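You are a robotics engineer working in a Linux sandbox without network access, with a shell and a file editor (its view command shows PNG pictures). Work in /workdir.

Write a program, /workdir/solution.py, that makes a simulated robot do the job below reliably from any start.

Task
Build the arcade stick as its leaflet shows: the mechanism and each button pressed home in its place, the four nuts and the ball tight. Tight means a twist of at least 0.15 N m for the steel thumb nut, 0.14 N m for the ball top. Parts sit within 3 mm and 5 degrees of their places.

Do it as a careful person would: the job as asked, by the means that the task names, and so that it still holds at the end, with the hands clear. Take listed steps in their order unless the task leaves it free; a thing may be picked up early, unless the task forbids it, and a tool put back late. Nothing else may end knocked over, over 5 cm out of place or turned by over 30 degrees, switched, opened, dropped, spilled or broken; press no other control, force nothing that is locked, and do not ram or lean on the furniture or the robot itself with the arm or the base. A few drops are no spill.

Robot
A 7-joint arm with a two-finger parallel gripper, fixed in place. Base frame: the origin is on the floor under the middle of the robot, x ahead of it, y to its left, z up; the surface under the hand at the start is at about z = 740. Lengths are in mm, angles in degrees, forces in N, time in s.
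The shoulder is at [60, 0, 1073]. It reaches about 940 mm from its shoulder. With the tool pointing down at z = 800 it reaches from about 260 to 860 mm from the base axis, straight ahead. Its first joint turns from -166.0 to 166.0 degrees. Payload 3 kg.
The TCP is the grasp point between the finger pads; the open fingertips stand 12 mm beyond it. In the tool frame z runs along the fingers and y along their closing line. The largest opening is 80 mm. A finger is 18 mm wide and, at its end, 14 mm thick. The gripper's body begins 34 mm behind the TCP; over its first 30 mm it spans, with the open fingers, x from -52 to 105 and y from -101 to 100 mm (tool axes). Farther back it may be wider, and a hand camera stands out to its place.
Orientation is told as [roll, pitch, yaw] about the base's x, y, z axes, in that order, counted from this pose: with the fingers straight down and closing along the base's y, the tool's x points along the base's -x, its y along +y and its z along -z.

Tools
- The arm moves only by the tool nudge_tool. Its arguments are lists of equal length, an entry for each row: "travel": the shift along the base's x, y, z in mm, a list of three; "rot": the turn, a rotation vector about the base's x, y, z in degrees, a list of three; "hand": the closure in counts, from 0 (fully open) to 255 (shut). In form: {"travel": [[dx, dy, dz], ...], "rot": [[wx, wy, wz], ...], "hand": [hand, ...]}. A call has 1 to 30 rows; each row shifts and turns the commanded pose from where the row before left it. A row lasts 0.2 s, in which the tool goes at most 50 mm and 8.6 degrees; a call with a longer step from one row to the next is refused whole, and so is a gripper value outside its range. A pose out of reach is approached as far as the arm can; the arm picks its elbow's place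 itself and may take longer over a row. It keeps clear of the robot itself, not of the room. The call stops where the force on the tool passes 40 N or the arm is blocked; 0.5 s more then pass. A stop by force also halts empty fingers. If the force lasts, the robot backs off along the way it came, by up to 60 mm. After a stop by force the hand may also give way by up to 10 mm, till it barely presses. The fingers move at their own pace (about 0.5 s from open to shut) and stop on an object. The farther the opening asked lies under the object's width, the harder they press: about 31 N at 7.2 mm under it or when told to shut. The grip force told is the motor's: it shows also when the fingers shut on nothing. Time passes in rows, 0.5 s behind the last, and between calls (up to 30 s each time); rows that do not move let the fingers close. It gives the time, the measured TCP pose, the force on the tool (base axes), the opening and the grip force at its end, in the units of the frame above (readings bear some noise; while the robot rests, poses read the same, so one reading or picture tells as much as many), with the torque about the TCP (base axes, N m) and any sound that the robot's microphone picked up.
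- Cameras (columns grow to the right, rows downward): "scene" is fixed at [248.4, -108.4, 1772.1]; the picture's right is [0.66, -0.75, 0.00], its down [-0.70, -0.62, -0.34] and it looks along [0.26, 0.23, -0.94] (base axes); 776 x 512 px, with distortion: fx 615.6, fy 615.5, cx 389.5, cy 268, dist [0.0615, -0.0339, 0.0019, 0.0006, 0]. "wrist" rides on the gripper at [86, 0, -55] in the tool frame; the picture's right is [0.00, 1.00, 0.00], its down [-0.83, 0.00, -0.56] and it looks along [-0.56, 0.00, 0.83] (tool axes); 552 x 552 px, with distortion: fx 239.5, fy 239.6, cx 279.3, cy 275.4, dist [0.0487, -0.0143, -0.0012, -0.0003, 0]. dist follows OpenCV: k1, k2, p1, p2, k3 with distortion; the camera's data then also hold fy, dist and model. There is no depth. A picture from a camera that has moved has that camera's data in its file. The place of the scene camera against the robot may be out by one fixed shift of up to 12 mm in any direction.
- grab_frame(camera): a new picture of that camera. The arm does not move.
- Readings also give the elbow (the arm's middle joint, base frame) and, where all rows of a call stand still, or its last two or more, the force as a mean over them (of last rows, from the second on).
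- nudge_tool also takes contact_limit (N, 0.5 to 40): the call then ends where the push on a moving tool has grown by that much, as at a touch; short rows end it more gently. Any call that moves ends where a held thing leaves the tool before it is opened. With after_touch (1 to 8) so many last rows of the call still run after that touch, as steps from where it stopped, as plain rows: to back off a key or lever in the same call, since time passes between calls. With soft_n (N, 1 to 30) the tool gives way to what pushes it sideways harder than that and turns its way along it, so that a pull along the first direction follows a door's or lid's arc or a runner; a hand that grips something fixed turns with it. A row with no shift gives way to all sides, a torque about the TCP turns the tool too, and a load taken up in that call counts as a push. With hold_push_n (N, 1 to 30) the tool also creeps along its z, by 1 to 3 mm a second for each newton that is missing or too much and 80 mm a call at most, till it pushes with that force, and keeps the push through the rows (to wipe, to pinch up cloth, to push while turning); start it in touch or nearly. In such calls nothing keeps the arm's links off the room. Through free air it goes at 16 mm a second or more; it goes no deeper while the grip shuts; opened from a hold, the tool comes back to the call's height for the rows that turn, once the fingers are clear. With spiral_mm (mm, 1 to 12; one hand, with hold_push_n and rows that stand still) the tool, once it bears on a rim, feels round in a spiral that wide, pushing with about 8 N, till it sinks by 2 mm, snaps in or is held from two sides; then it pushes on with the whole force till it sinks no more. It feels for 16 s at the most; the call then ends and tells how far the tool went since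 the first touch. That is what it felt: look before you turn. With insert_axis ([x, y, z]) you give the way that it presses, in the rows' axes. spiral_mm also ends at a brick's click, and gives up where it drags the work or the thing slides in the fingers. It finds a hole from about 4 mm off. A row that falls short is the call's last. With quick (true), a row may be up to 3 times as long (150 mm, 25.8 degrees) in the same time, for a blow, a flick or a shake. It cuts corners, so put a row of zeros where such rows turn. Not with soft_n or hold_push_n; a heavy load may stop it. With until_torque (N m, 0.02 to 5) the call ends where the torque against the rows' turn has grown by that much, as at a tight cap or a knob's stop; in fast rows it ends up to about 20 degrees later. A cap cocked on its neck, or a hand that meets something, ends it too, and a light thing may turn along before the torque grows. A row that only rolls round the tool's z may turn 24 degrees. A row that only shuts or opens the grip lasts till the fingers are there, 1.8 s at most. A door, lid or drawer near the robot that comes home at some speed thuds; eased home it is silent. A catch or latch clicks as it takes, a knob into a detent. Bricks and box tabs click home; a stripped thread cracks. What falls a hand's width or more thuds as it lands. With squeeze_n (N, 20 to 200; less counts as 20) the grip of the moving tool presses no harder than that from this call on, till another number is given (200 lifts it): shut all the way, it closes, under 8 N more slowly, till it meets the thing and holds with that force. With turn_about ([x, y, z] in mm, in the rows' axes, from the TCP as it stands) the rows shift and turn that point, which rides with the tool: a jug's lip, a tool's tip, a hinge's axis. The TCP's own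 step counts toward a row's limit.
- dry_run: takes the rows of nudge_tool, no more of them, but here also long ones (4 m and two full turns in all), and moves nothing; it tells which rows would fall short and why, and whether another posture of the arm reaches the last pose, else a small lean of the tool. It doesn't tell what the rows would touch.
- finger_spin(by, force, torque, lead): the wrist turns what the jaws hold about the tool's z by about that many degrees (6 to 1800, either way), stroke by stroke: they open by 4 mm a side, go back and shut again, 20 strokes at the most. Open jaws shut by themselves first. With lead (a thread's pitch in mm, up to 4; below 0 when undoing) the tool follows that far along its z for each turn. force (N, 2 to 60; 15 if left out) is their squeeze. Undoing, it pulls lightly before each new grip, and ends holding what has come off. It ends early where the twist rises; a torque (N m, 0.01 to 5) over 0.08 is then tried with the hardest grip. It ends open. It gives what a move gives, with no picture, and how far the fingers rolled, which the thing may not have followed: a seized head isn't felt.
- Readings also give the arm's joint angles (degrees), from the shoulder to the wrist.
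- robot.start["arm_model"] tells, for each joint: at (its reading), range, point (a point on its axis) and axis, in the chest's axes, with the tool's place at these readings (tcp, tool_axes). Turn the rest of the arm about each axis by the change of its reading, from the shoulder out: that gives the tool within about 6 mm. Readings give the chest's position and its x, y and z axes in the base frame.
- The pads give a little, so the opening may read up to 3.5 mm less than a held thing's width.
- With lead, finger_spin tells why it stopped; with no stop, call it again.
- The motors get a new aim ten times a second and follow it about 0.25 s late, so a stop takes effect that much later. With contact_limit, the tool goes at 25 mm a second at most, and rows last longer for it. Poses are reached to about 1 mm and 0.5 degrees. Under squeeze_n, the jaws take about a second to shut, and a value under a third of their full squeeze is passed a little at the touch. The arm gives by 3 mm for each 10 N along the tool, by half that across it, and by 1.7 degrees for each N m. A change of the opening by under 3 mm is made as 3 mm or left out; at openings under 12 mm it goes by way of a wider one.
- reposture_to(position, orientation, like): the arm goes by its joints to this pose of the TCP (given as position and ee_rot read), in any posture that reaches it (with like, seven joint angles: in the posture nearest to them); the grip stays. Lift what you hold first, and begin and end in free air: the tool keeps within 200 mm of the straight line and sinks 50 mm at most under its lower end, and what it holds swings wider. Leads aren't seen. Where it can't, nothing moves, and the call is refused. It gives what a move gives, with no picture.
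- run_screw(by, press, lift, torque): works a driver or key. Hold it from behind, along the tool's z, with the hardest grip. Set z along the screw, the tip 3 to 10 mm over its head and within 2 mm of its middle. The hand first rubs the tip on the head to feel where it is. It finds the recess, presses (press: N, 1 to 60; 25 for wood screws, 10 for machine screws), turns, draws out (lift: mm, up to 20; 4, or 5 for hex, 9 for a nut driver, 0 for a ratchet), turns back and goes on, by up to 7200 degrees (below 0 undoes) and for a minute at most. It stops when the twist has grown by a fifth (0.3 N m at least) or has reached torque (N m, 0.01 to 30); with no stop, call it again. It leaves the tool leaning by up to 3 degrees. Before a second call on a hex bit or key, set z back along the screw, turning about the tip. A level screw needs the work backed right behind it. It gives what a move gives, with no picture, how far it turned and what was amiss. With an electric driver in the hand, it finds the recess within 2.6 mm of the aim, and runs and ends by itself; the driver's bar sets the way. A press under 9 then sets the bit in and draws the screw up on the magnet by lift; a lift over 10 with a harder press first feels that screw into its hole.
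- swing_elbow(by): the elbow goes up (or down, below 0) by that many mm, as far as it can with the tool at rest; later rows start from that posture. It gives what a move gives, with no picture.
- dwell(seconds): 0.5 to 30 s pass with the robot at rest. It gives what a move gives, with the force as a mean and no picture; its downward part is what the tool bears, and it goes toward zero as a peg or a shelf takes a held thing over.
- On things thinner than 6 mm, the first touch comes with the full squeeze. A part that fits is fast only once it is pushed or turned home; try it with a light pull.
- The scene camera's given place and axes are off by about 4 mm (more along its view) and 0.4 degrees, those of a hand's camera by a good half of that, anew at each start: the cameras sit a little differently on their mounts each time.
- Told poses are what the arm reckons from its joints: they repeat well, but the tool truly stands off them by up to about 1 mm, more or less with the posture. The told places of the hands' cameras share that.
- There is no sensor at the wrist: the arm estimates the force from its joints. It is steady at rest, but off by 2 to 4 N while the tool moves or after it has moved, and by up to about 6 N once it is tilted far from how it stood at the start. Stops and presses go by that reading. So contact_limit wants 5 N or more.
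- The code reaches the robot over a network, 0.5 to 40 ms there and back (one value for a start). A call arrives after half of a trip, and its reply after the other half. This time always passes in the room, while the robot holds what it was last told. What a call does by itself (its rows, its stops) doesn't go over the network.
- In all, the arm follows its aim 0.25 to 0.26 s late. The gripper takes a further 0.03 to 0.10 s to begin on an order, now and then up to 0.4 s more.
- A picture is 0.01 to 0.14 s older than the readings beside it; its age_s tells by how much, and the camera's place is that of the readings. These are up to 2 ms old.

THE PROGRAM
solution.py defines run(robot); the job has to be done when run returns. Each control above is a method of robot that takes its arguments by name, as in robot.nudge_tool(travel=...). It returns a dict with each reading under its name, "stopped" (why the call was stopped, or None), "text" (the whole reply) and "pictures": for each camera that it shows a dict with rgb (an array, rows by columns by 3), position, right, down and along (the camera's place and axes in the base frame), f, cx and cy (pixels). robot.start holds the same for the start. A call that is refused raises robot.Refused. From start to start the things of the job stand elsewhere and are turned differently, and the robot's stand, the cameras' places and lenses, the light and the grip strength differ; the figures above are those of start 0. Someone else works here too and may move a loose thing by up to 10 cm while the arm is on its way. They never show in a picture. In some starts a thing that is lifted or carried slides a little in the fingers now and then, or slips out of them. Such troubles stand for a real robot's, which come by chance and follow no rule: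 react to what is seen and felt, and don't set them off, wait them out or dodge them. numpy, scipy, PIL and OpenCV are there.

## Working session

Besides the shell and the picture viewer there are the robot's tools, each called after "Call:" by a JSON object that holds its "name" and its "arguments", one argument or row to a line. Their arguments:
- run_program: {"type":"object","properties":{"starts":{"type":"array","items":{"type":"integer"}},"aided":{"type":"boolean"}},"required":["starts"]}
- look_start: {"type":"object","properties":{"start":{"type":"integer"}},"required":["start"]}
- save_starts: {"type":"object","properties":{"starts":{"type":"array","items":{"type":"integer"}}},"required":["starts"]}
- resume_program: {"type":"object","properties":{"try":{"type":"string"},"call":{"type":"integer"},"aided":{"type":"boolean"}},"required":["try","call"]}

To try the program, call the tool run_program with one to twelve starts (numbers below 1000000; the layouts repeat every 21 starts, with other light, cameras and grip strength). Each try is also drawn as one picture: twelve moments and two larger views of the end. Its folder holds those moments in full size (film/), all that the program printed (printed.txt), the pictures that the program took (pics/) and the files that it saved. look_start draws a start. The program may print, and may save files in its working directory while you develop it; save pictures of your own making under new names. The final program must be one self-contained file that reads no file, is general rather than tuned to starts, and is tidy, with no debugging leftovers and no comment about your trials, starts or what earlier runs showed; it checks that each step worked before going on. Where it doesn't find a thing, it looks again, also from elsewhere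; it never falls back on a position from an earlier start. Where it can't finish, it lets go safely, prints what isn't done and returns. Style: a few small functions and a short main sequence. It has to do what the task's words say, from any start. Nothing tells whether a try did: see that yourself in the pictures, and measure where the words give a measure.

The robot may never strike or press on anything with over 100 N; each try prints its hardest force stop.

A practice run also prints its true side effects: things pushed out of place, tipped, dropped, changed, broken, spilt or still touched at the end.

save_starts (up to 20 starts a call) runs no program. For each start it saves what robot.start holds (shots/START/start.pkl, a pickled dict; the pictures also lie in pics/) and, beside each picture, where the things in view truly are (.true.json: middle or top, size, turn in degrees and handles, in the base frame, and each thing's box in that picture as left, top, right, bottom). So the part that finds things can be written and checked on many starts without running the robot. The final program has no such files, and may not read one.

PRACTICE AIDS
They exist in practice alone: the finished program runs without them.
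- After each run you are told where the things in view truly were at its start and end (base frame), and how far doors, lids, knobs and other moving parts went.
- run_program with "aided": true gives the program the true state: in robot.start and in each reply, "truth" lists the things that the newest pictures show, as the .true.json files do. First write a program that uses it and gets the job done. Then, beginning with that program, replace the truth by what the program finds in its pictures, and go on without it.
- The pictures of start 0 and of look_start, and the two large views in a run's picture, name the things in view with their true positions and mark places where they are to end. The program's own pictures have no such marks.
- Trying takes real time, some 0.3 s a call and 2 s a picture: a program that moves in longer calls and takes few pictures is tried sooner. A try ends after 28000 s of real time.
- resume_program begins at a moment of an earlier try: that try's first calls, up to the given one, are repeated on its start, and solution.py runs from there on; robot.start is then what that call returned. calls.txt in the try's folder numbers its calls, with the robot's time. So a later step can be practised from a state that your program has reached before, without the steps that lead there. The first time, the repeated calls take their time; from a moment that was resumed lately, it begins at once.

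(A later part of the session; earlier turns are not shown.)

```bash
cd /workdir; cat dev/src/70_handling.py dev/src/80_job.py dev/src/99_dev.py; cat dev/rec.py dev/see.py dev/data.py dev/ed.py dev/why.sh
```

```text
def grip_point(thing):
    return thing.place.at(thing.part.grip if thing.place.tilt < 25 else [0, 0, thing.part.waist or 0])


def stances(thing):
    """The tool's places, round the grip point, at which the fingers close squarely on a thing."""
    part, place = thing
    axis = place.axes[:, 2]
    pitches = (0,) if part.waist is None else (0, 12, -12, 24, -24, -32) if place.tilt < 25 else range(-32, 61, 4)
    if 25 <= place.tilt <= 155:
        turns, yaws = [roll * axis for roll in (0, -8, 8, -16, 16)], bearing(axis) + np.array([0, 180])
    else:
        turns = [np.degrees(np.cross(UP, axis)) * np.sign(axis[2])]
        yaws = place.yaw + np.array(part.yaws) if part.yaws else range(0, 360, 15)
    for vector, yaw, pitch in product(turns, yaws, pitches):
        yield Place(grip_point(thing), turn(vector)) @ tool_place(pose_at([0, 0, 0], yaw, pitch)), place.tilt < 25 and not pitch


def grips(bench, thing):
    """The poses at which the fingers can take a thing, each with the room that it leaves them and the hand."""
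    part, floors, others = thing.part, bench.floors(), bench.obstacles(thing)
    fingers, blocks = finger_points(part.width + part.spare), floors + others + part.blocks(thing.place)
    for tool, straight in stances(thing):
        rise = max(0.0, 2.0 - gaps(tool.at(fingers), floors).min())
        tool = Place(rise * UP) @ tool
        room = min(gaps(tool.at(fingers), others).min(), gaps(tool.at(HAND), blocks).min() - 3)
        if room > 1.5 and rise < 12:
            yield tool_pose(tool), room, straight


def landings(held):
    """The ways to set the held part down on level ground at the origin: cost, the part's tilt, the tool's pose.
    Upright is best; an upturned part gets there by way of its side."""
    part, place = held
    lean = np.degrees(np.arctan2(-place.axes[0, 2], -place.axes[2, 2]))
    options, fingers = [], finger_points(part.width + 8)
    for tilt, cost in ((0, 0), (part.lying, 60), (part.lying + 12, 70), (part.lying + 24, 80), (180, 130)):
        for pitch in {wrap(tilt - lean), wrap(-tilt - lean)}:
            tool = tool_place(pose_at([0, 0, 0], 0, pitch))
            if part.yaws and 0 < tilt < 180:
                axes = (tool @ place).axes
                tool = Place([0, 0, 0], turn(((bearing(axes[2]) + 45) % 90 - 45) * axes[:, 2])) @ tool
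            height = -(tool @ place).at(part.body)[:, 2].min()
            hand = min(tool.at(fingers)[:, 2].min() - 1, tool.at(HAND)[:, 2].min() - 5) + height
            if -45 < pitch < 88 and hand > -12:
                options.append((cost + 5 * max(0, -hand) - 0.3 * min(hand, 10), tilt,
                                raised(tool_pose(tool), height + max(0, -hand))))
    return sorted(options, key=lambda option: option[0])


def choose_grip(bench, thing):
    """The best pose for taking the thing, and whether it can go straight to its seat from there."""
    options = []
    for pose, room, straight in grips(bench, thing):
        held = Thing(thing.part, tool_place(pose).inverse() @ thing.place)
        cost = -100 if straight else min([option[0] for option in landings(held)] + [np.inf])
        twist = abs(wrap(pose[5] - bench.arm.easy_yaw(pose)))
        options.append((cost - 0.5 * min(room, 12) + np.abs([*pose[3:5], twist]) @ [0.3, 0.03, 0.01], pose, straight))
    for cost, pose, straight in sorted(options, key=lambda option: option[0]):
        if cost < np.inf and bench.reaches(pose) and bench.reaches(raised(pose, 70)):
            return pose, straight
    raise Failed(f"there is no way to take the {thing.part.name}")


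def poise(bench, part, pose):
    """Opens the fingers for a part and brings them over the pose."""
    bench.arm.open(part.width + part.spare, squeeze_n=200)
    above = bench.free_above(pose, 10)
    bench.travel(above)
    bench.arm.settle(bench.arm.unwound(above), 0.6)


def close_in(bench, pose):
    """Lowers the open fingers round a part."""
    arm, pose = bench.arm, bench.arm.unwound(pose)
    if not arm.move(pose, step=3.5, contact_limit=8):
        raise Failed("the fingers met something on their way down")
    arm.settle(pose)


def take(bench, thing, pose):
    """Grips the thing, if it is still there, and lifts it a little."""
    arm, part = bench.arm, thing.part
    poise(bench, part, pose)
    seen, match, _ = fit(part.shape, [bench.look()], thing.place, (2, 2, 0, 0, 0, 2))
    log('   poised', round(match, 2), seen.at(part.middle) - thing.place.at(part.middle))
    if match < 0.3:
        raise Failed(f"the {part.name} is no longer there")
    close_in(bench, pose)
    to_tool = tool_place(arm.pose).inverse()
    if not -5 < arm.shut(part.squeeze) - part.width < 2:
        raise Failed(f"the fingers missed the {part.name}")
    bench.held = Thing(part, Place([0, -to_tool.at(grip_point(thing))[1], 0]) @ to_tool @ thing.place)
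    bench.loose = [other for other in bench.loose if other is not thing]
    bench.as_seen, match = see_held(bench, bench.held.place)
    note_held(bench, 'taken', match, bench.held.place, bench.as_seen)
    if not arm.shift(16 * UP, step=4.0, contact_limit=20):
        raise Failed(f"the {part.name} did not come up")


def see_held(bench, place):
    views = [bench.look(tool_place(bench.arm.pose))]
    return fit(bench.held.part.shape, views, place, (2, 0.5, 1, 0.7, 2.5, 2))[:2]


def check_held(bench):
    if bench.arm.width < bench.held.part.width - 5:
        raise Failed(f"the {bench.held.part.name} has slipped out")


def measure_held(bench):
    """Looks whether the part has slid in the fingers."""
    check_held(bench)
    part, place = bench.held
    seen, match = see_held(bench, bench.as_seen)
    note_held(bench, 'held', match, bench.as_seen, seen)
    if np.linalg.norm(seen.at(part.body) - bench.as_seen.at(part.body), axis=1).mean() > 1.2:
        log('   SLID')
        bench.held, bench.as_seen = Thing(part, seen @ bench.as_seen.inverse() @ place), seen


def pose_for(held, seat, near):
    """The tool's pose, next to the one given, that has the held part at the seat."""
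    if not held.part.yaws:
        axes = tool_axes(near) @ held.place.axes
        seat = Place(seat.point, Rotation.align_vectors(seat.axes[:, 2], axes[:, 2])[0].as_matrix() @ axes)
    pose = tool_pose(seat @ held.place.inverse())
    return np.r_[pose[:5], near[5] + wrap(pose[5] - near[5])]


def hover(bench, seat, near, lead):
    """Brings the held part over the seat, true to how it sits in the fingers; gives the tool's pose at the seat."""
    bench.travel(raised(pose_for(bench.held, seat, near), lead))
    measure_held(bench)
    pose = pose_for(bench.held, seat, bench.arm.pose)
    bench.go(raised(pose, lead))
    bench.arm.settle(raised(pose, lead), 0.2)
    return pose


def lower(bench, pose, beyond=3.0):
    """Goes down till the load touches; gives how far above the pose that is."""
    arm = bench.arm
    arm.shift((pose[2] - beyond - arm.pose[2]) * UP, step=1.5, contact_limit=6)
    check_held(bench)
    return arm.pose[2] - pose[2]


def release(bench):
    """Opens the fingers and lifts them clear; gives the thing as it was left."""
    arm, (part, place) = bench.arm, bench.held
    thing, bench.held = Thing(part, tool_place(arm.pose) @ place), None
    arm.open(part.width + 9, squeeze_n=200)
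    arm.shift((thing.place.at(part.body)[:, 2].max() + 22 - arm.pose[2]) * UP, step=6.0)
    return thing


def next_grip(part, place):
    """The grip for which a part that is set down must leave room."""
    if 25 <= place.tilt <= 155:
        return pose_at(place.at([0, 0, part.waist]), bearing(place.axes[:, 2]) + 180, -24)
    return pose_at(place.at(part.grip if place.tilt < 25 else [0, 0, part.waist]), place.yaw if part.yaws else 90)


def free_spot(bench, landing):
    """The landing pose, shifted and turned to where the mat has room for the held part."""
    part, blocks = bench.held.part, bench.obstacles()
    spots = np.array([(x, y, MAT) for x in range(-380, 400, 20) for y in range(-170, -110, 10)], float)
    spare = np.minimum(beside(spots, blocks).min(0) - part.radius, -beside(spots, GROUND[1:2])[0] - 0.6 * part.radius + 12)
    cost = 0.02 * np.linalg.norm(spots - bench.arm.pose[:3], axis=1) - np.minimum(spare, 35)
    for spot in spots[np.argsort(cost)][np.sort(cost) < 0][:60]:
        options = []
        for yaw in range(0, 360, 15):
            pose = landing + [*spot, 0, 0, yaw]
            pose[:2] += spot[:2] - (tool_place(pose) @ bench.held.place).at(part.middle)[:2]
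            poses = [pose, next_grip(part, tool_place(pose) @ bench.held.place)]
            room = min(bench.clearance(p, part.width + part.spare, blocks, load) for p, load in zip(poses, (bench.held, None)))
            if room > 10 and all(bench.reaches(p) for p in (*poses, raised(pose, 80))):
                options.append((min(room, 25) + min(bench.arm.reach(bench.arm.unwound(pose))[0], 25), pose))
        if options:
            return max(options, key=lambda option: option[0])[1]
    return None


def set_down(bench):
    """Sets the held part down on the mat, as nearly upright as the grip allows."""
    for _, tilt, landing in landings(bench.held):
        pose = free_spot(bench, landing)
        if pose is not None:
            break
    else:
        raise Failed(f"there is no room for the {bench.held.part.name}")
    seat = tool_place(pose) @ bench.held.place
    log('   set down', tilt, pose)
    pose = hover(bench, seat.tilted_to(tilt, seat.point), pose, 14)
    log('   touch', round(lower(bench, pose, 1.5), 1))
    bench.loose.append(release(bench))


def fetch(bench, part):
    """Ends with the part in the hand, upright and taken straight from above."""
    for _ in range(6):
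        thing = examine(bench, part)
        pose, straight = choose_grip(bench, thing)
        log('  take', part.name, show(thing.place), pose)
        take(bench, thing, pose)
        if straight:
            return
        set_down(bench)
    raise Failed(f"the {part.name} would not stand up")


def over_seat(bench, step):
    """Brings the held part over its seat; gives the tool's pose at the seat."""
    held, arm, blocks, options = bench.held, bench.arm, bench.obstacles(), []
    for angle in range(0, 360, 180 if held.part.yaws else 15) if held.part is not PANEL else [0]:
        seat = step.seat @ Place([0, 0, 0], turn(angle * UP))
        pose = arm.unwound(tool_pose(seat @ held.place.inverse()))
        room = gaps(tool_place(pose).at(HAND), blocks).min()
        if bench.reaches(pose):
            options.append((0.05 * abs(pose[5] - arm.easy_yaw(pose)) - min(room, 15), seat, pose))
    if not options:
        raise Failed(f"the seat of the {held.part.name} is out of reach")
    _, seat, pose = min(options, key=lambda option: option[0])
    return hover(bench, seat, pose, step.lead)


def push(arm, force, rows=8, **options):
    arm.rows(np.zeros((rows, 3)), np.zeros((rows, 3)), hold_push_n=force, **options)
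    log('   push', arm.pose[:3], arm.reply['contact_force'], extra(arm))


def put_in(bench, step):
    """Lowers the held part into its seat, feeling round for the way in if it lands on something, and lets go."""
    arm, pose = bench.arm, over_seat(bench, step)
    for spiral in (2, 4, None):
        height = lower(bench, raised(pose, step.short))
        log('   lowered', round(height + step.short, 1), arm.pose[:2] - pose[:2], arm.reply['contact_force'], arm.reply['stopped'] is not None)
        if height < 2.5:
            return bench.placed.append(release(bench))
        if spiral:
            push(arm, 9, spiral_mm=spiral)
    raise Failed(f"the {step.part.name} did not go into its seat")


def press_home(bench, step):
    """Presses on the part's top with the shut fingers; True if it is felt to be home."""
    arm, home = bench.arm, step.seat.at([0, 0, step.part.height + 12])
    arm.shut()
    yaw = arm.pose[5] if np.linalg.norm((arm.pose[:3] - home)[:2]) < 10 else arm.easy_yaw(home)
    bench.travel(bench.free_above(pose_at(home, yaw), 5))
    arm.shift((home[2] - 3 - arm.pose[2]) * UP, step=2.0, contact_limit=6)
    sounds = len(arm.heard)
    for force in (22, 30):
        if "snap" not in arm.heard[sounds:]:
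            push(arm, force)
    height = arm.pose[2] - home[2]
    arm.shift(24 * UP, step=6.0)
    return abs(height) < (2.5 if "snap" in arm.heard[sounds:] else 0.9)


def screw_tight(bench, step):
    """Runs the part down its thread and tightens it with the hardest grip; True if the twist was felt to rise."""
    arm, part, tight = bench.arm, step.part, False
    pose = pose_at(step.seat.at(part.grip) + 3 * UP, arm.pose[5])
    poise(bench, part, pose)
    close_in(bench, pose)
    for _ in range(4):
        arm.note(bench.robot.finger_spin(by=1800, force=15, torque=0.2, lead=1.0))
        log('   spin', arm.pose[:3], extra(arm))
        if arm.reply["stopped"]:
            tight = True
            break
    pose = pose_at(step.seat.at(part.grip), arm.pose[5])
    arm.settle(pose)
    arm.note(bench.robot.finger_spin(by=120, force=60, torque=0.3))
    log('   last', arm.pose[:3], extra(arm))
    arm.open(part.width + part.spare, squeeze_n=200)
    arm.shift((part.height - part.grip[2] + 22) * UP, step=6.0)
    return True


# lead: the height over its seat from which a part is lowered; short: how far over it the fingers may let go.
Step = namedtuple("Step", "part seat lead short fasten")
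STEPS = [Step(MECHANISM, Place([*STICK, FLOOR - 0.8], turn(90 * UP)), 20, 1, press_home),
         Step(BOARD, Place([48, 0, 24.5]), 16, 0, None),
         Step(PANEL, Place([0, 0, RIM]), 48, 0, None),
         *[Step(NUT, Place([x, y, TOP]), 15, 5, screw_tight) for x, y in STUDS],
         *[Step(BUTTONS[colour], Place([x, y, TOP - 25]), 33, 15, press_home) for colour, x, y in BUTTON_HOLES],
         Step(SLEEVE, Place([*STICK, 55]), 55, 0, None),
         Step(WASHER, Place([*STICK, TOP]), 44, 7, None),
         Step(BALL, Place([*STICK, 96.5]), 14, 3.5, screw_tight)]


def at_seat(bench, step):
    """The part as it shows at its seat, or None."""
    part, seat = step.part, step.seat
    views = bench.look_round(seat.at(part.middle), 70 + part.radius / 2 + part.height / 2)
    fits = [fit(part.shape, views, Place(rise * UP) @ seat, (2, 2, 3, 3, 3, 3)) for rise in (0, 4, 8)]
    place, match, _ = max(fits, key=lambda result: result[1])
    log('  at seat', round(match, 2), place.point - seat.point, round(place.tilt, 1), round(wrap(place.yaw - seat.yaw), 1))
    return Thing(part, place) if match > 0.55 else None


def recover(bench):
    """After a mishap: backs off, and frees the hand."""
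    arm = bench.arm
    if bench.held and arm.width > bench.held.part.width - 5:
        bench.go(bench.free_above(raised(arm.pose, 20), 10))
        set_down(bench)
    else:
        bench.held = None
        arm.shift(30 * UP, step=6.0)
        arm.open(80)


def build_in(bench, step):
    for _ in range(4):
        try:
            if not bench.placed:
                fetch(bench, step.part)
                put_in(bench, step)
            fast = step.fasten(bench, step) if step.fasten else True
        except Failed as trouble:
            log('  TROUBLE', trouble, bench.arm.pose, extra(bench.arm), bench.arm.width)
            recover(bench)
            fast = False
        thing = at_seat(bench, step) if bench.placed else None
        bench.placed = [thing] if thing and step.fasten else []
        if thing and fast and np.linalg.norm(thing.place.point - step.seat.point) < 2.5:
            bench.placed = []
            bench.built.append(Thing(step.part, step.seat))
            return bench.wanted.remove(step.part)
        log('  NOT HOME', fast)
        if not bench.placed:
            take_stock(bench)
    raise Failed(f"the {step.part.name} could not be built in")


def run(robot):
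    bench = Bench(robot)
    glimpse_kit(bench)
    measure_kit(bench)
    take_stock(bench)
    for step in STEPS:
        build_in(bench, step)


FOUND = []
np.set_printoptions(precision=1, suppress=True, linewidth=170)
def show(p): return f'{p.point} T{p.tilt:.1f} az{bearing(p.axes[:,2]):.0f} yaw{p.yaw:.1f}'
def extra(a):
    return ' | '.join(l[:70] for l in a.reply['text'].split('\n') if l.split(':')[0] not in ('t','position','ee_rot','contact_force','moment','width','finger_force','joint angles','elbow','chest position','chest axes','stops so far') and not l.startswith('joints allow') and 'mean' not in l)
def log(*a):
    with open('log.txt', 'a') as f: print(*a, file=f)
def note_held(bench, what, match, old, new):
    part, truth = bench.held.part, ''
    if getattr(bench.robot, 'truth', None):
        want = (bench.arm.table @ tool_place(bench.arm.pose) @ bench.held.place).at([0, 0, part.height / 2])
        t = min(bench.robot.truth, key=lambda t: np.linalg.norm(t['centre'] - want))
        if np.linalg.norm(t['centre'] - want) < 25:
            truth = f"true {(t['centre'] - want) @ bench.arm.frame @ tool_axes(bench.arm.pose)} T{t['tilt']}/{(tool_place(bench.arm.pose) @ bench.held.place).tilt:.0f}"
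    log('   ' + what, round(match, 2), new.at(part.middle) - old.at(part.middle), np.degrees(Rotation.from_matrix(new.axes @ old.axes.T).as_rotvec()), 'w', bench.arm.width, truth)


import pickle
class Recorder:
    """dev only: keeps every wrist picture with the state in which it was taken"""
    def __init__(self, robot):
        self._robot, self.start, self.Refused, self.tag, self.n, self.bench, self.truth = robot, robot.start, robot.Refused, '', 0, None, None
    def __getattr__(self, name):
        call = getattr(self._robot, name)
        def run(**k):
            r = call(**k); self.n += 1
            if r.get('truth'): self.truth = r['truth']
            if self.bench and 'position' in r:
                a = self.bench.arm; opts = {n: v for n, v in k.items() if n not in ('travel', 'rot', 'hand', 'like', 'position', 'orientation')}
                with open('calls.log', 'a') as f: print(self.n, r['t'], name[:5], len(k.get('travel', [])), opts or '', (np.array(r['position']) - a.origin) @ a.frame, r['ee_rot'], 'w', r['width'], 'F', np.array(r['contact_force']) @ a.frame, 'M', r['moment'], (r['stopped'] or '')[:90], file=f)
            if 'heard:' in r.get('text', ''): log('   ~', name, re.findall(r'heard:.*', r['text']))
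            if name == 'grab_frame' and k['camera'] == 'wrist' and self.bench:
                a = self.bench.arm; pic = dict(r['pictures']['wrist'])
                pic['rgb'] = cv2.imencode('.png', pic['rgb'])[1]
                pic.update(tag=self.tag, call=self.n, pose=a.pose, width=a.width, origin=a.origin, angle=a.angle, truth=r.get('truth'), mount=self.bench.mount)
                B = self.bench; pic['held'] = B.held and (B.held.part.name, B.held.place.point, B.held.place.axes); pic['loose'] = [(t.part.name, t.place.point, t.place.axes) for t in B.loose]
                with open('shots.pkl', 'ab') as f: pickle.dump(pic, f)
            return r
        return run
"""offline helpers on top of the built sources"""
import glob,pickle,sys,time
sys.path.insert(0,'/workdir/dev')
for _f in sorted(glob.glob('/workdir/dev/src/*.py')): exec(compile(open(_f).read(),_f,'exec'))
from mont import mont
import truth as TR
np.set_printoptions(precision=2,suppress=True,linewidth=170)
def load(run): return pickle.load(open(glob.glob(f'/workdir/runs/{run}*/shots.pkl')[0],'rb'))
KIT0=Place([585,170,740],turn([0,0,-90]))
def kitframe(i):
    o,R,yaw=TR.kit(i); return Place([o[0],o[1],740],R)
NOM=Place([86,0,-55],np.array([[0,1,0],[-.8266,0,-.5628],[-.5628,0,.8266]]).T)
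def view(pic,frame=KIT0,mount=np.zeros(6)):
    if 'pose' in pic:
        tool=frame.inverse()@Place(pic['origin'],turn(pic['angle']*UP))@tool_place(pic['pose'])
    else:
        tool=View(pic,frame).camera@NOM.inverse()
    v=View(pic,frame,mount,(tool,pic.get('width',80))); v.tool=tool; v.rgb=pic['rgb']; return v
def draw(shape,v,place,z=4,pad=12,size=None,faces=False):
    e=shape.edges_from(v.eye(place),400); uv=v.project(place.at(e[:,:3])); ok=v.free[v.cells(uv)]>0
    g=uv[(uv>0).all(1)&(uv<v.size).all(1)]
    if not len(g): return v.rgb[::2,::2].copy()
    c=(g.min(0)+g.max(0))/2; h=(g.max(0)-g.min(0)).max()/2+pad
    if size: z=size/(2*h)
    M=np.array([[z,0,z*(h-c[0])],[0,z,z*(h-c[1])]]); im=cv2.warpAffine(v.rgb,M,(int(2*h*z+.5),)*2,flags=cv2.INTER_CUBIC)
    for p,o in zip(uv,ok): cv2.circle(im,tuple(np.round(((p-c+h)*z)*16).astype(int)),16,(255,0,255) if o else (0,255,255),-1,cv2.LINE_AA,4)
    return im
def show(p): return f'{p.point} tilt {p.tilt:.1f} az {bearing(p.axes[:,2]):.0f} yaw {p.yaw:.2f}'
def shots(run):
    out=[]
    with open(glob.glob(f'/workdir/runs/{run}/shots.pkl')[0],'rb') as f:
        while f.peek():
            s=pickle.load(f); s['rgb']=cv2.imdecode(s['rgb'],1); out.append(s)
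    return out
def frame_of(s): return Place(s['origin'],turn(s['angle']*UP))
def vw(s,frame=None,mount=None): return view(s,frame or frame_of(s),s['mount'] if mount is None else mount)
class Fake:
    def __init__(s,i): s.start=pickle.load(open(f'/workdir/shots/{i}/start.pkl','rb'))
def bench_at(i):
    b=Bench(Fake(i)); k=kitframe(i); b.arm.origin,b.arm.angle=k.point,k.yaw; return b
"""takes(run): for each grip: part, place, the shots that belong to it (exec after see.py)"""
P={s.part.name:s.part for s in STEPS}
def takes(run):
    S=shots(run); out=[]
    for i,s in enumerate(S):
        if s['held'] and not S[i-1]['held']:
            part=P[s['held'][0]]; c=[Place(p,a) for n,p,a in S[i-1]['loose'] if n==part.name]
            place=min(c,key=lambda p:np.linalg.norm(p.point-s['pose'][:3])); n=4 if part is BALL else 2
            j=i+1
            while j<len(S) and S[j]['held']: j+=1
            out.append(dict(run=run,part=part,place=place,exam=S[i-1-n:i-1],poised=S[i-1],taken=s,held=S[i+1:j],after=S[j:j+2]))
    return out
def runs(n): return [d.split('/')[-1]+'/..' [:0] for d in sorted(glob.glob(f'/workdir/runs/{n}_start*'))]
def true_of(s,point):
    f=frame_of(s); T=[(np.linalg.norm(f.inverse().at(t['centre'])-point),t) for t in s['truth'] or []]
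    d,t=min(T,key=lambda x:x[0]) if T else (99,None)
    return (f.inverse().at(t['centre']),t['tilt']) if d<15 else None
def sub(f, a, b):
    f='/workdir/dev/src/'+f; s=open(f).read(); assert s.count(a)==1, (f,a,s.count(a)); open(f,'w').write(s.replace(a,b))
def between(f, a, b, new):
    f='/workdir/dev/src/'+f; s=open(f).read(); i=s.index(a); j=s.index(b,i+1) if b else len(s); open(f,'w').write(s[:i]+new+s[j:])
#!/bin/bash
# usage: why.sh RUN  -> troubles of all starts of a run
cd /workdir; for d in runs/$1_start*; do echo "== $d $(grep '^step' $d/log.txt | tail -1 | cut -c1-80)"; grep -E '^step|TROUBLE|NOT HOME|missing \[.+\]|pop|crack|thud' $d/log.txt | awk '/^step/{s=$2;next}{print s": "$0}' | cut -c1-${2:-130} | awk '{k=$0; gsub(/[-0-9. ]+/,"",k); if(k!=p)print; p=k}' | head -${3:-12}; done
```

```bash
cd /workdir; cut -c1-260 runs/025_start19/log.txt | head -190
```

```text
kit [584.3 170.  740. ] -89.64 [1.65, -0.33, 1.37, 0.28, 0.11, 0.04]
stock 18 missing []
step 0 joystick mechanism call 33 t 49.2 wall 19:47:15 cpu 26
  examine joystick mechanism 0.82 2 [-177.9  -96.1   38.5] T94.2 az-81 yaw8.5 [-1.  -0.5  0.5]
  take joystick mechanism [-177.8  -95.9   37.5] T95.0 az-81 yaw8.6 [-169.3 -152.    32.5    0.   -32.    98.6]
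   poised 0.76 [0.1 1.1 0. ]
   taken 0.67 [-0.8  0.3 -2.3] [-1.2 -1.1  0.5] w 8.4 true [-0.9  0.8 -1.1] T94/95
   set down 0 [-200.3 -150.6   67.8    0.    62.8  240. ]
   held 0.68 [ 1.1 -0.1  0.8] [ 1.1  2.6 -1. ] w 8.4 true [-1.1 -0.4 -0.4] T3/0
   SLID
   touch 1.6
  examine joystick mechanism 0.94 2 [-200.  -151.9   11.3] T0.1 az153 yaw153.3 [ 0.1 -1.5 -1. ]
  take joystick mechanism [-200.  -151.8   10.7] T0.0 az153 yaw153.1 [-200.  -151.8   72.7    0.     0.   153.1]
   poised 0.86 [-0.2  0.1  0. ]
   taken 0.78 [ 0.4  0.6 -0.9] [-0.1  0.   0. ] w 8.7 true [-0.3 -0.4 -0.2] T0/1
   held 0.73 [-1.3 -0.2  0.2] [ 0.1  1.2 -0. ] w 8.7 true [ 0.  -0.2 -0.4] T0/0
   SLID
   lowered 10.7 [0.5 0.2] [-1.2, 1.7, -1.5] True
   push [-69.1  -5.1  81. ] [-1.7, 3.9, 6.3] the tool went since the first touch: [0.5, -0.7, -0.7]
   lowered 0.4 [1.4 1.5] [-1.5, 3.9, 3.4] True
   ~ nudge_tool ['heard: snap']
   push [-70.6  -3.7 115.2] [-7.7, -0.4, 20.8] heard: snap
  at seat 0.87 [0.2 0.6 0.2] 0.2 -0.2
step 1 encoder board call 108 t 193.8 wall 19:48:53 cpu 29
  examine encoder board 0.86 2 [-335.6 -138.3   23.8] T0.3 az-53 yaw0.0 [-0.4  0.8 -0.2]
  take encoder board [-335.6 -138.2   23. ] T0.0 az-53 yaw-0.1 [-335.6 -138.2   39.5   -0.     0.   -90.1]
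   poised 0.49 [ 0.3 -0.4  0. ]
   taken 0.51 [-0.8  0.3 -0.7] [-0.3  2.  -0. ] w 15.2 true [ 0.9 -0.2  0.5] T0/0
   held 0.77 [ 1.6 -0.4 -0.4] [ 0.3 -2.  -0.1] w 15.2 true [ 0.7 -0.3 -0.4] T0/0
   SLID
   lowered 0.2 [-0.1 -0.4] [-0.6, 1.1, 0.7] True
  at seat 0.74 [ 0.  -0.2  1.3] 0.4 0.1
step 2 control panel call 146 t 247.6 wall 19:49:25 cpu 30
  examine control panel 0.87 2 [-297.7   33.9   35.7] T0.4 az76 yaw0.0 [0.5 0.1 0.5]
  take control panel [-297.7   33.8   35. ] T0.0 az76 yaw0.0 [-291.7  -33.9   41.     0.    -0.  -180. ]
   poised 0.71 [-1.   0.5  0. ]
   taken 0.83 [-0.1  0.4 -0.8] [ 0.   0.1 -0. ] w 49.9 true [-0.1  0.2  0. ] T0/0
   held 0.78 [-0.4 -0.   0.1] [-0.2  0.1 -0. ] w 49.9 true [ 0.1 -0.   0.4] T0/0
   lowered 0.2 [-0.3  0.1] [-1.0, -0.4, -1.7] True
  at seat 0.87 [-0.7 -0.6  0.8] 0.1 0.1
step 3 thumb nut call 180 t 299.2 wall 19:50:01 cpu 33
  examine thumb nut 0.99 2 [  27.1 -145.    11.1] T0.3 az-109 yaw0.0 [-0.9 -0.1 -0.6]
  take thumb nut [  27.1 -145.1   10.7] T0.0 az-109 yaw0.0 [  27.1 -145.1   25.7   -0.    -0.    90. ]
   poised 0.94 [-0.1  1.1  0. ]
   taken 0.51 [-0.4  0.1 -0.6] [-0.3 -0.5 -0. ] w 19.5 true [-0.6 -0.1 -0.7] T1/0
   held 0.93 [-0.3  0.7 -0.3] [-0.3  0.1 -0. ] w 19.5 true [-0.6  0.  -0.6] T1/0
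   lowered 5.3 [-0.  -0.2] [-1.4, 0.3, 2.6] True
   spin [-116.1  -70.7   83.5] fingers rolled: 1100.0 | strokes: 7
   spin [-115.9  -71.    80.7] fingers rolled: 982.0 | strokes: 8 | stopped: the twist at the wrist rose to the torque asked for
   last [-115.3  -72.2   81.5] fingers rolled: 120.0 | strokes: 3
  at seat 0.95 [-0.7 -0.8 -0.8] 0.7 -0.0
step 4 thumb nut call 236 t 513.5 wall 19:54:12 cpu 34
  examine thumb nut 0.99 2 [ -28.5 -144.6   11.7] T0.6 az-128 yaw-0.0 [-0.6  0.3  0.2]
  take thumb nut [ -28.5 -144.7   10.7] T0.0 az52 yaw0.0 [ -28.5 -144.7   25.7    0.     0.    90. ]
   poised 0.94 [-0.3  1.   0. ]
   taken 0.5 [-0.8  0.4 -0.7] [ 0.1 -0.3  0. ] w 19.5 true [-0.5 -0.2 -0.8] T0/0
   held 0.94 [ 0.6  0.2 -0.2] [ 0.4 -0.2  0. ] w 19.5 true [-0.4 -0.8 -0.5] T0/0
   lowered 5.1 [ 0.  -0.2] [-0.6, -0.1, 0.4] True
   spin [116.5 -71.8  82.7] fingers rolled: 1080.0 | strokes: 7
   spin [116.3 -70.9  80.2] fingers rolled: 978.0 | strokes: 8 | stopped: the twist at the wrist rose to the torque asked for
   last [115.4 -72.5  81.6] fingers rolled: 120.0 | strokes: 3
  at seat 0.99 [ 0.  -1.2  0.5] 0.8 0.0
step 5 thumb nut call 276 t 711.9 wall 19:57:37 cpu 35
  examine thumb nut 1.0 2 [  83.4 -145.5   11.2] T0.6 az-145 yaw-0.0 [-0.8 -0.2 -0.3]
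  take thumb nut [  83.3 -145.6   10.7] T0.0 az35 yaw0.0 [  83.3 -145.6   25.7    0.     0.    90. ]
   poised 0.94 [-0.2  1.   0. ]
   taken 0.5 [-0.5  0.3 -0.6] [ 0.  -0.8  0. ] w 19.5 true [-0.8 -0.1 -0.8] T0/1
   held 0.92 [-0.1  0.1 -0.2] [0.1 0.1 0. ] w 19.5 true [-0.7 -0.8 -0.4] T1/0
   lowered 5.4 [ 0.4 -0.7] [-0.9, 0.6, 0.1] True
   spin [116.7  69.8  82.3] fingers rolled: 1070.0 | strokes: 7
   spin [115.9  70.7  81.1] fingers rolled: 1080.0 | strokes: 7
   spin [116.6  70.1  80.8] fingers rolled: 780.0 | strokes: 8
   spin [116.7  70.   80.8] fingers rolled: 822.0 | strokes: 7
   last [117.1  70.   82.1] fingers rolled: 120.0 | strokes: 2
  at seat 0.99 [ 1.1 -1.3  0.4] 0.3 0.0
step 6 thumb nut call 326 t 1043.3 wall 20:03:30 cpu 36
  examine thumb nut 0.99 2 [ -84.7 -144.5   11.4] T0.5 az-119 yaw0.0 [-0.6  0.7  0.3]
  take thumb nut [ -84.7 -144.6   10.7] T0.0 az-119 yaw0.0 [ -84.7 -144.6   25.7   -0.    -0.    90. ]
   poised 0.93 [-0.3  1.   0. ]
   taken 0.5 [-0.9  0.4 -0.7] [-0.  -0.4 -0. ] w 19.5 true [-0.8  0.4 -0.9] T0/0
   held 0.96 [ 0.1  0.2 -0.7] [ 0.2 -1.6  0. ] w 19.5 true [-0.3  0.2 -1. ] T0/0
   lowered 5.1 [-0.3  0. ] [-0.9, -0.7, 1.1] True
   spin [-115.2   70.8   82.5] fingers rolled: 1080.0 | strokes: 7
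   spin [-115.1   71.3   81.3] fingers rolled: 981.0 | strokes: 8 | stopped: the twist at the wrist rose to the torque asked for
   last [-115.2   70.7   82.8] fingers rolled: 120.0 | strokes: 3
  at seat 0.98 [ 1.1 -0.7  0.8] 0.4 0.0
step 7 green button call 372 t 1247.4 wall 20:06:52 cpu 38
  examine green button 0.82 2 [260.7  -9.4  13.6] T1.0 az176 yaw-0.1 [0.5 0.1 0.1]
  take green button [260.2  -9.5  13. ] T0.0 az176 yaw-0.1 [260.2  -9.5  47.   -0.    0.  120. ]
   poised 0.72 [-0.1 -0.5  0. ]
   taken 0.82 [-1.9  0.6  0.4] [0.  3.4 0.2] w 31.9 true [-0.5  0.4  0. ] T0/0
   held 0.82 [ 0.4  0.2 -0.5] [ 0.2  0.3 -0.1] w 31.9 true [-0.1 -0.2 -0.6] T0/0
   lowered 13.1 [ 0.1 -0.5] [-2.6, -0.3, 0.4] True
   ~ nudge_tool ['heard: snap']
   push [  6.  -30.3  88.2] [-8.2, -3.3, 22.5] heard: snap
  at seat 0.8 [ 0.4 -1.9 -0.5] 1.5 0.1
step 8 red button call 411 t 1302.2 wall 20:07:24 cpu 39
  examine red button 0.86 2 [255.8 -60.5  11.3] T0.7 az15 yaw-0.2 [ 0.3  0.2 -0.3]
  take red button [256.1 -60.4  10.7] T0.0 az15 yaw-0.2 [256.1 -60.4  44.7   0.   -0.  135. ]
   poised 0.77 [-0.8  0.2  0. ]
   taken 0.88 [-2.3  0.5  0.5] [0.1 3.1 0. ] w 31.6 true [-1.2  0.1 -0.2] T0/0
   held 0.81 [-0.2  0.  -0.6] [-0.   3.7  0. ] w 31.6 true [-1.2  0.  -0.2] T0/0
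   lowered 16.0 [-0.1  0.2] [-0.7, 1.8, 0.8] True
   ~ nudge_tool ['heard: snap']
   push [ 44.3 -21.4  88. ] [-9.6, -1.9, 23.0] heard: snap
  at seat 0.78 [ 0.1 -1.4 -1.1] 0.4 0.0
step 9 yellow button call 449 t 1351.8 wall 20:07:55 cpu 40
  examine yellow button 0.88 2 [ 89.1 127.7  11.1] T1.1 az-161 yaw-0.0 [ 0.9  0.1 -0.3]
  take yellow button [ 88.8 127.6  10.7] T0.0 az-162 yaw-0.1 [ 88.8 127.6  44.7  -0.   -0.   90. ]
   poised 0.49 [-0.1  1.1  0. ]
   taken 0.22 [-0.2 -0.2 -0.2] [ 0.  -1.9  0. ] w 31.6 true [-1.   0.1 -0.6] T0/0
   held 0.91 [-1.2  1.   0.3] [0.2 4.7 0.1] w 31.6 true [ 0.  -0.  -0.6] T0/0
   SLID
   lowered 12.9 [-0.1 -1.2] [-1.7, 0.2, 2.1] True
   ~ nudge_tool ['heard: snap']
   push [ 81.5 -25.8  88.1] [-7.6, -1.6, 21.1] heard: snap
  at seat 0.8 [ 0.3 -1.5 -0.9] 0.6 -0.1
step 10 red button call 492 t 1407.1 wall 20:08:28 cpu 41
  examine red button 0.82 2 [324.6  -9.4  13.7] T1.1 az-165 yaw-0.0 [1.  0.1 0.5]
  take red button [324.2  -9.6  13. ] T0.0 az15 yaw-0.1 [324.2  -9.6  47.    0.   -0.  120. ]
   poised 0.76 [-0.3 -0.1  0. ]
   taken 0.88 [-0.7  0.4  0.5] [-0.   3.7  0.2] w 31.9 true [0.3 0.2 0.1] T0/0
   held 0.83 [-0.3  0.3 -0.4] [-0.   3.4  0.1] w 31.9 true [ 0.3 -0.5 -0.3] T0/0
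   lowered 11.6 [-0.4 -0.2] [-0.8, -0.4, 0.9] False
   ~ nudge_tool ['heard: snap']
   push [ 6.1 10.2 88.3] [-8.6, -1.5, 21.6] heard: snap
  at seat 0.78 [ 0.4 -1.3 -0.7] 0.7 0.0
step 11 yellow button call 529 t 1458.1 wall 20:08:57 cpu 43
  examine yellow button 0.89 2 [ 152.9 -166.7   11.6] T0.3 az48 yaw-0.2 [-1.5  0.2  0.5]
  take yellow button [ 153.  -166.6   10.7] T0.0 az48 yaw-0.2 [ 153.  -166.6   44.7    0.     0.   135. ]
   poised 0.77 [ 0.  -0.3  0. ]
   taken 0.9 [-1.4  0.6  0.2] [-0.1  3.4  0.1] w 31.6 true [-0.3 -0.4 -0.3] T0/0
   held 0.89 [ 0.5 -0.1 -0.3] [-0.   0.3  0.2] w 31.6 true [ 0.3  0.5 -0.8] T0/0
   lowered 12.2 [ 0.2 -0. ] [-1.6, 0.7, 0.5] False
   ~ nudge_tool ['heard: snap']
   push [44.1 17.9 87.8] [-8.7, -0.3, 21.3] heard: snap
  at seat 0.8 [ 0.5 -1.3 -1.1] 0.9 -0.0
step 12 blue button call 559 t 1501.4 wall 20:09:24 cpu 44
  examine blue button 0.84 2 [388.3  55.8  13.3] T0.4 az21 yaw-0.1 [-0.  -0.6  0.8]
  take blue button [388.3  55.8  13. ] T0.0 az21 yaw-0.1 [388.3  55.8  47.    0.   -0.  120. ]
   poised 0.71 [ 0.8 -0.6  0. ]
   taken 0.81 [-0.8  0.5  0.9] [-0.1 -4.  -0.1] w 31.9 true [-0.4 -0.   0. ] T0/0
   held 0.85 [-0.6 -0.1 -0.3] [0.1 7.  0.1] w 31.9 true [0.1 0.1 0.1] T0/0
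   SLID
   lowered 12.6 [ 0.5 -0.6] [0.0, -1.8, 2.2] True
   ~ nudge_tool ['heard: snap']
   push [81.  14.5 88. ] [-8.5, -2.0, 20.0] heard: snap
  at seat 0.76 [ 0.3 -1.8 -0.9] 1.5 0.0
step 13 white button call 595 t 1550.6 wall 20:09:54 cpu 45
  examine white button 0.89 2 [315.3 -82.6  21.6] T82.7 az94 yaw95.4 [-0.6 -0.2 -0.3]
  take white button [315.  -82.7  21.2] T84.0 az94 yaw94.8 [313.4 -57.9  31.8   8.  -23.9 -87.3]
   poised 0.73 [ 0.4 -1.8  0. ]
   taken 0.42 [ 4.5  1.1 -4.1] [0.1 2.6 1.2] w 25.4 
   set down 0 [ 388.  -160.    36.5    0.    60.1    0. ]
   held 0.62 [ 5.2 -0.7 -2.7] [-0.1  1.1 -0.9] w 25.4 
   SLID
   touch 5.3
  examine white button 0.92 2 [ 382.  -162.    11.7] T0.3 az-18 yaw-0.0 [ 2.5 -2.  -4.3]
  take white button [ 382.1 -162.    10.7] T0.0 az-18 yaw-0.1 [ 382.1 -162.    44.7    0.    -0.   105. ]
   poised 0.82 [-0.3  0.2  0. ]
   taken 0.85 [-1.8  0.3  1.1] [-0.1  4.2 -0. ] w 26.0 
   held 0.8 [-0.8  0.2 -0.5] [-0.1  4.4  0.1] w 26.0 
   SLID
   lowered 12.5 [ 0.1 -0.4] [-1.4, 0.5, 1.2] True
   ~ nudge_tool ['heard: snap']
   push [ 0.3 58.4 87.9] [-8.6, -3.2, 22.4] heard: snap
  at seat 0.8 [ 0.5 -1.2 -1.2] 0.6 -0.0
step 14 white button call 662 t 1644.8 wall 20:10:51 cpu 48
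  examine white button 0.88 2 [388.3 -10.   14. ] T0.1 az-180 yaw0.1 [-0.4  0.   1. ]
  take white button [388.3 -10.1  13. ] T0.0 az0 yaw0.1 [388.3 -10.1  47.    0.   -0.  120. ]
   poised 0.78 [-0.4 -0.1  0. ]
   taken 0.9 [-2.3 -0.  -0. ] [ 1.1  3.9 -0.2] w 25.4 
   held 0.82 [-0.3  0.1  0.3] [ 0.2  1.4 -0.1] w 25.7 
   lowered 13.3 [ 0.4 -0.3] [-0.4, 1.1, 2.1] True
   ~ nudge_tool ['heard: snap']
   push [38.3 58.8 87.9] [-9.3, -2.2, 22.9] heard: snap
  at seat 0.78 [ 0.2 -1.2 -0.9] 0.3 0.0
step 15 shaft sleeve call 698 t 1694.8 wall 20:11:21 cpu 49
  examine shaft sleeve 0.99 2 [382.2 111.9  11.1] T0.0 az136 yaw0.3 [ 0.5 -0.8  0.5]
  take shaft sleeve [382.2 111.9  10.7] T0.0 az136 yaw0.5 [382.2 111.9  48.7  -0.    0.  120. ]
   poised 0.99 [-0.8  0.6  0. ]
   taken 0.98 [-0.5 -0.1 -0.4] [ 0.4 -0.9  0. ] w 12.7 true [-0.4 -0.2 -0.1] T0/0
   held 0.91 [-0.2  1.   0.2] [-0.5  2.   0. ] w 12.7 true [-0.4 -0.1 -0.3] T1/0
   lowered -0.1 [0.3 0.1] [-1.2, -0.9, 1.9] True
  at seat 0.73 [ 0.2 -0.6  1.3] 0.5 -0.0
step 16 dust washer call 736 t 1748.9 wall 20:11:57 cpu 50
  examine dust washer 1.02 2 [ 269.3 -116.5   23.5] T0.2 az32 yaw0.0 [-0.5  1.2  0.3]
  take dust washer [ 269.3 -116.5   23. ] T0.0 az-148 yaw0.0 [ 269.3 -116.5   32.    -0.    -0.   120. ]
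   poised 0.86 [-0.3  0.5  0. ]
   taken 0.85 [-0.9  0.5 -0.1] [-0.1  0.8  0. ] w 36.3 true [-0.5  0.2  0.1] T0/0
```

```bash
cd /workdir; cut -c1-260 runs/025_start19/log.txt | tail -22; tail -22 runs/025_start19/calls.log | cut -c1-330; ls runs | tr '\n' ' '; nproc; free -g | head -2
```

```text
   set down 0 [ 379.7 -159.7   26.4    0.    54.1  315. ]
   held 0.96 [ 1.6  0.2 -0.8] [ 0.  -0.6  0.4] w 32.5 true [-0.8  0.   0.5] T5/0
   SLID
   touch 3.4
  examine ball top 0.98 4 [ 379.6 -159.    11.4] T0.0 az-55 yaw0.0 [-0.9  0.9 -2.7]
   ball votes 0.8
  take ball top [ 379.7 -159.    10.7] T0.0 az0 yaw0.0 [ 379.7 -159.    29.2    0.     0.   105. ]
   poised 0.94 [-0.1  0.7  0. ]
   taken 0.92 [-0.7  0.2 -0.3] [-0.   1.   0.1] w 32.5 true [-0.1 -0.4  0.1] T0/0
   held 0.93 [ 0.6  0.4 -0.8] [-0.  -0.8 -0. ] w 32.5 true [-0.8 -0.3 -0.5] T0/0
   lowered 4.3 [ 0.4 -0.1] [1.1, 0.6, 0.2] True
   ~ finger_spin ['heard: pop']
   spin [-69.3  -3.9 116.8] heard: pop | fingers rolled: 1070.0 | strokes: 7 | stopped: it has come off its thread and is still held
   ~ nudge_tool ['heard: snap']
   ~ finger_spin ['heard: pop']
   last [-69.9  -4.  114.8] heard: pop | fingers rolled: 0.0 | strokes: 1 | stopped: it has come off its thread and is still held
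   ~ nudge_tool ['heard: snap']
  at seat 0.97 [ 0.2 -0.9  2.7] 0.1 -0.2
  NOT HOME True
   spin [-70.   -4.5 117.2] fingers rolled: 352.0 | strokes: 4 | stopped: the twist at the wrist rose to the torque asked for
   last [-69.5  -3.7 114.8] fingers rolled: 2.0 | strokes: 2 | stopped: the twist at the wrist rose to the torque asked for
  at seat 0.97 [-0.1 -0.9  1.5] 0.1 0.0
858 1983.1 repos 0  [-70.2  -4.3 206.9] [0.0, 0.0, -67.7] w 47.4 F [-1.  -1.8  1.3] M [-0.12, -0.07, 0.0] 
860 1988.1 repos 0  [-69.8  -3.6 207.1] [0.2, 0.1, 112.6] w 47.4 F [ 1.9 -1.8  0.7] M [0.18, -0.02, -0.01] 
862 1988.9 nudge 1 {'squeeze_n': 200} [-69.8  -3.6 207.1] [0.2, 0.1, 112.5] w 47.4 F [ 1.8 -1.8  0.6] M [0.17, -0.03, 0.0] 
863 1989.9 nudge 2  [-70.5  -4.3 152.7] [-0.1, -0.1, 112.5] w 47.4 F [0.5 0.4 0.7] M [-0.13, -0.03, 0.04] 
864 1992.4 nudge 10 {'contact_limit': 8} [-69.7  -4.5 118.1] [-0.1, -0.1, 112.5] w 47.4 F [ 0.1 -0.   1.4] M [0.08, -0.11, -0.08] 
865 1993.1 nudge 1  [-69.7  -4.6 118.2] [-0.1, -0.1, 112.5] w 47.4 F [ 0.2 -0.1  1.4] M [0.09, -0.11, -0.08] 
866 1993.8 nudge 1  [-69.7  -3.6 117.5] [-0.1, -0.1, 112.5] w 47.4 F [ 0.7 -0.9  0.2] M [0.06, -0.2, -0.02] 
867 1994.6 nudge 1  [-69.5  -3.4 117.4] [0.4, 0.1, 113.0] w 47.4 F [-0.8 -1.2  0.3] M [-0.09, 0.04, 0.14] 
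868 1995.3 nudge 1  [-70.1  -4.2 118.6] [-0.1, -0.1, 112.5] w 47.4 F [ 0.4 -0.8  1.4] M [-0.03, -0.01, 0.12] 
869 2022.6 finge 0 {'by': 1800, 'force': 15, 'torque': 0.2, 'lead': 1.0} [-70.   -4.5 117.2] [-0.2, -0.3, -15.4] w 51.1 F [-1.  -0.8  1.2] M [-0.21, -0.02, 0.0] the twist at the wrist rose to the torque asked for
870 2023.3 nudge 1  [-69.8  -4.4 114.7] [0.0, 0.1, -15.3] w 47.1 F [-0.6  0.2  0.6] M [-0.15, 0.08, 0.17] 
871 2024.0 nudge 1  [-70.1  -4.5 114.7] [0.0, 0.1, -15.4] w 47.1 F [-0.5  0.3  0.7] M [-0.14, 0.09, 0.17] 
872 2024.7 nudge 1  [-70.1  -3.1 115.7] [0.0, 0.1, -15.4] w 47.1 F [-1.1 -1.3  0.4] M [-0.16, -0.07, 0.03] 
873 2025.5 nudge 1  [-70.3  -4.6 114.5] [-0.2, -0.3, -15.4] w 47.1 F [-0.1  0.1  0.4] M [-0.13, 0.12, 0.02] 
874 2026.2 nudge 1  [-69.3  -3.8 114.5] [0.0, 0.1, -15.3] w 47.1 F [-0.8 -1.4  0.8] M [-0.24, -0.06, 0.07] 
875 2038.8 finge 0 {'by': 120, 'force': 60, 'torque': 0.3} [-69.5  -3.7 114.8] [0.0, 0.1, -26.2] w 50.5 F [-0.3 -0.8  0. ] M [-0.09, 0.05, 0.25] the twist at the wrist rose to the torque asked for
876 2040.0 nudge 1 {'squeeze_n': 200} [-69.5  -3.7 114.8] [0.0, 0.1, -26.2] w 47.4 F [-0.2 -0.8 -0.1] M [-0.09, 0.05, 0.26] 
877 2041.9 nudge 7  [-69.8  -4.1 150.9] [0.0, 0.1, -26.2] w 47.4 F [-0.2 -0.5  0.8] M [0.1, 0.04, 0.07] 
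878 2044.6 nudge 10  [-70.   -3.3 207.2] [-0.2, -0.1, -67.8] w 47.4 F [ 0.3 -0.7  0.8] M [0.13, -0.04, 0.17] 
879 2045.9 repos 0  [-69.8  -4.4 207.3] [-0.2, -0.2, -67.7] w 47.4 F [-0.4 -1.6  0.7] M [-0.14, -0.07, 0.15] 
881 2050.9 repos 0  [-70.   -3.7 207.4] [0.1, 0.1, 112.7] w 47.4 F [-0.7 -0.7  0.7] M [-0.1, 0.09, 0.24] 
883 2052.2 nudge 3  [-70.3  -4.1 267.2] [0.1, 0.1, 112.6] w 47.4 F [ 0.2 -0.  -1.5] M [-0.08, 0.05, 0.04] 
003_start0 004_start0 005_start19 005_start3 005_start4 005_start5 006_start0 007_start0 008_start0 009_start0 010_start0 011_start0 012_start19 012_start3 013_start3 014_start3 015_start11 015_start16 015_start19 015_start3 016_start11 017_start11 017_start19 018_start19 019_start0 020_start0 021_start0 022_start16 022_start20 022_start3 022_start6 023_start16 024_start16 025_start11 025_start16 025_start19 025_start20 025_start3 025_start4 025_start5 025_start6 026_start5 2
               total        used        free      shared  buff/cache   available
Mem:               3           0           3           0           0           3
```

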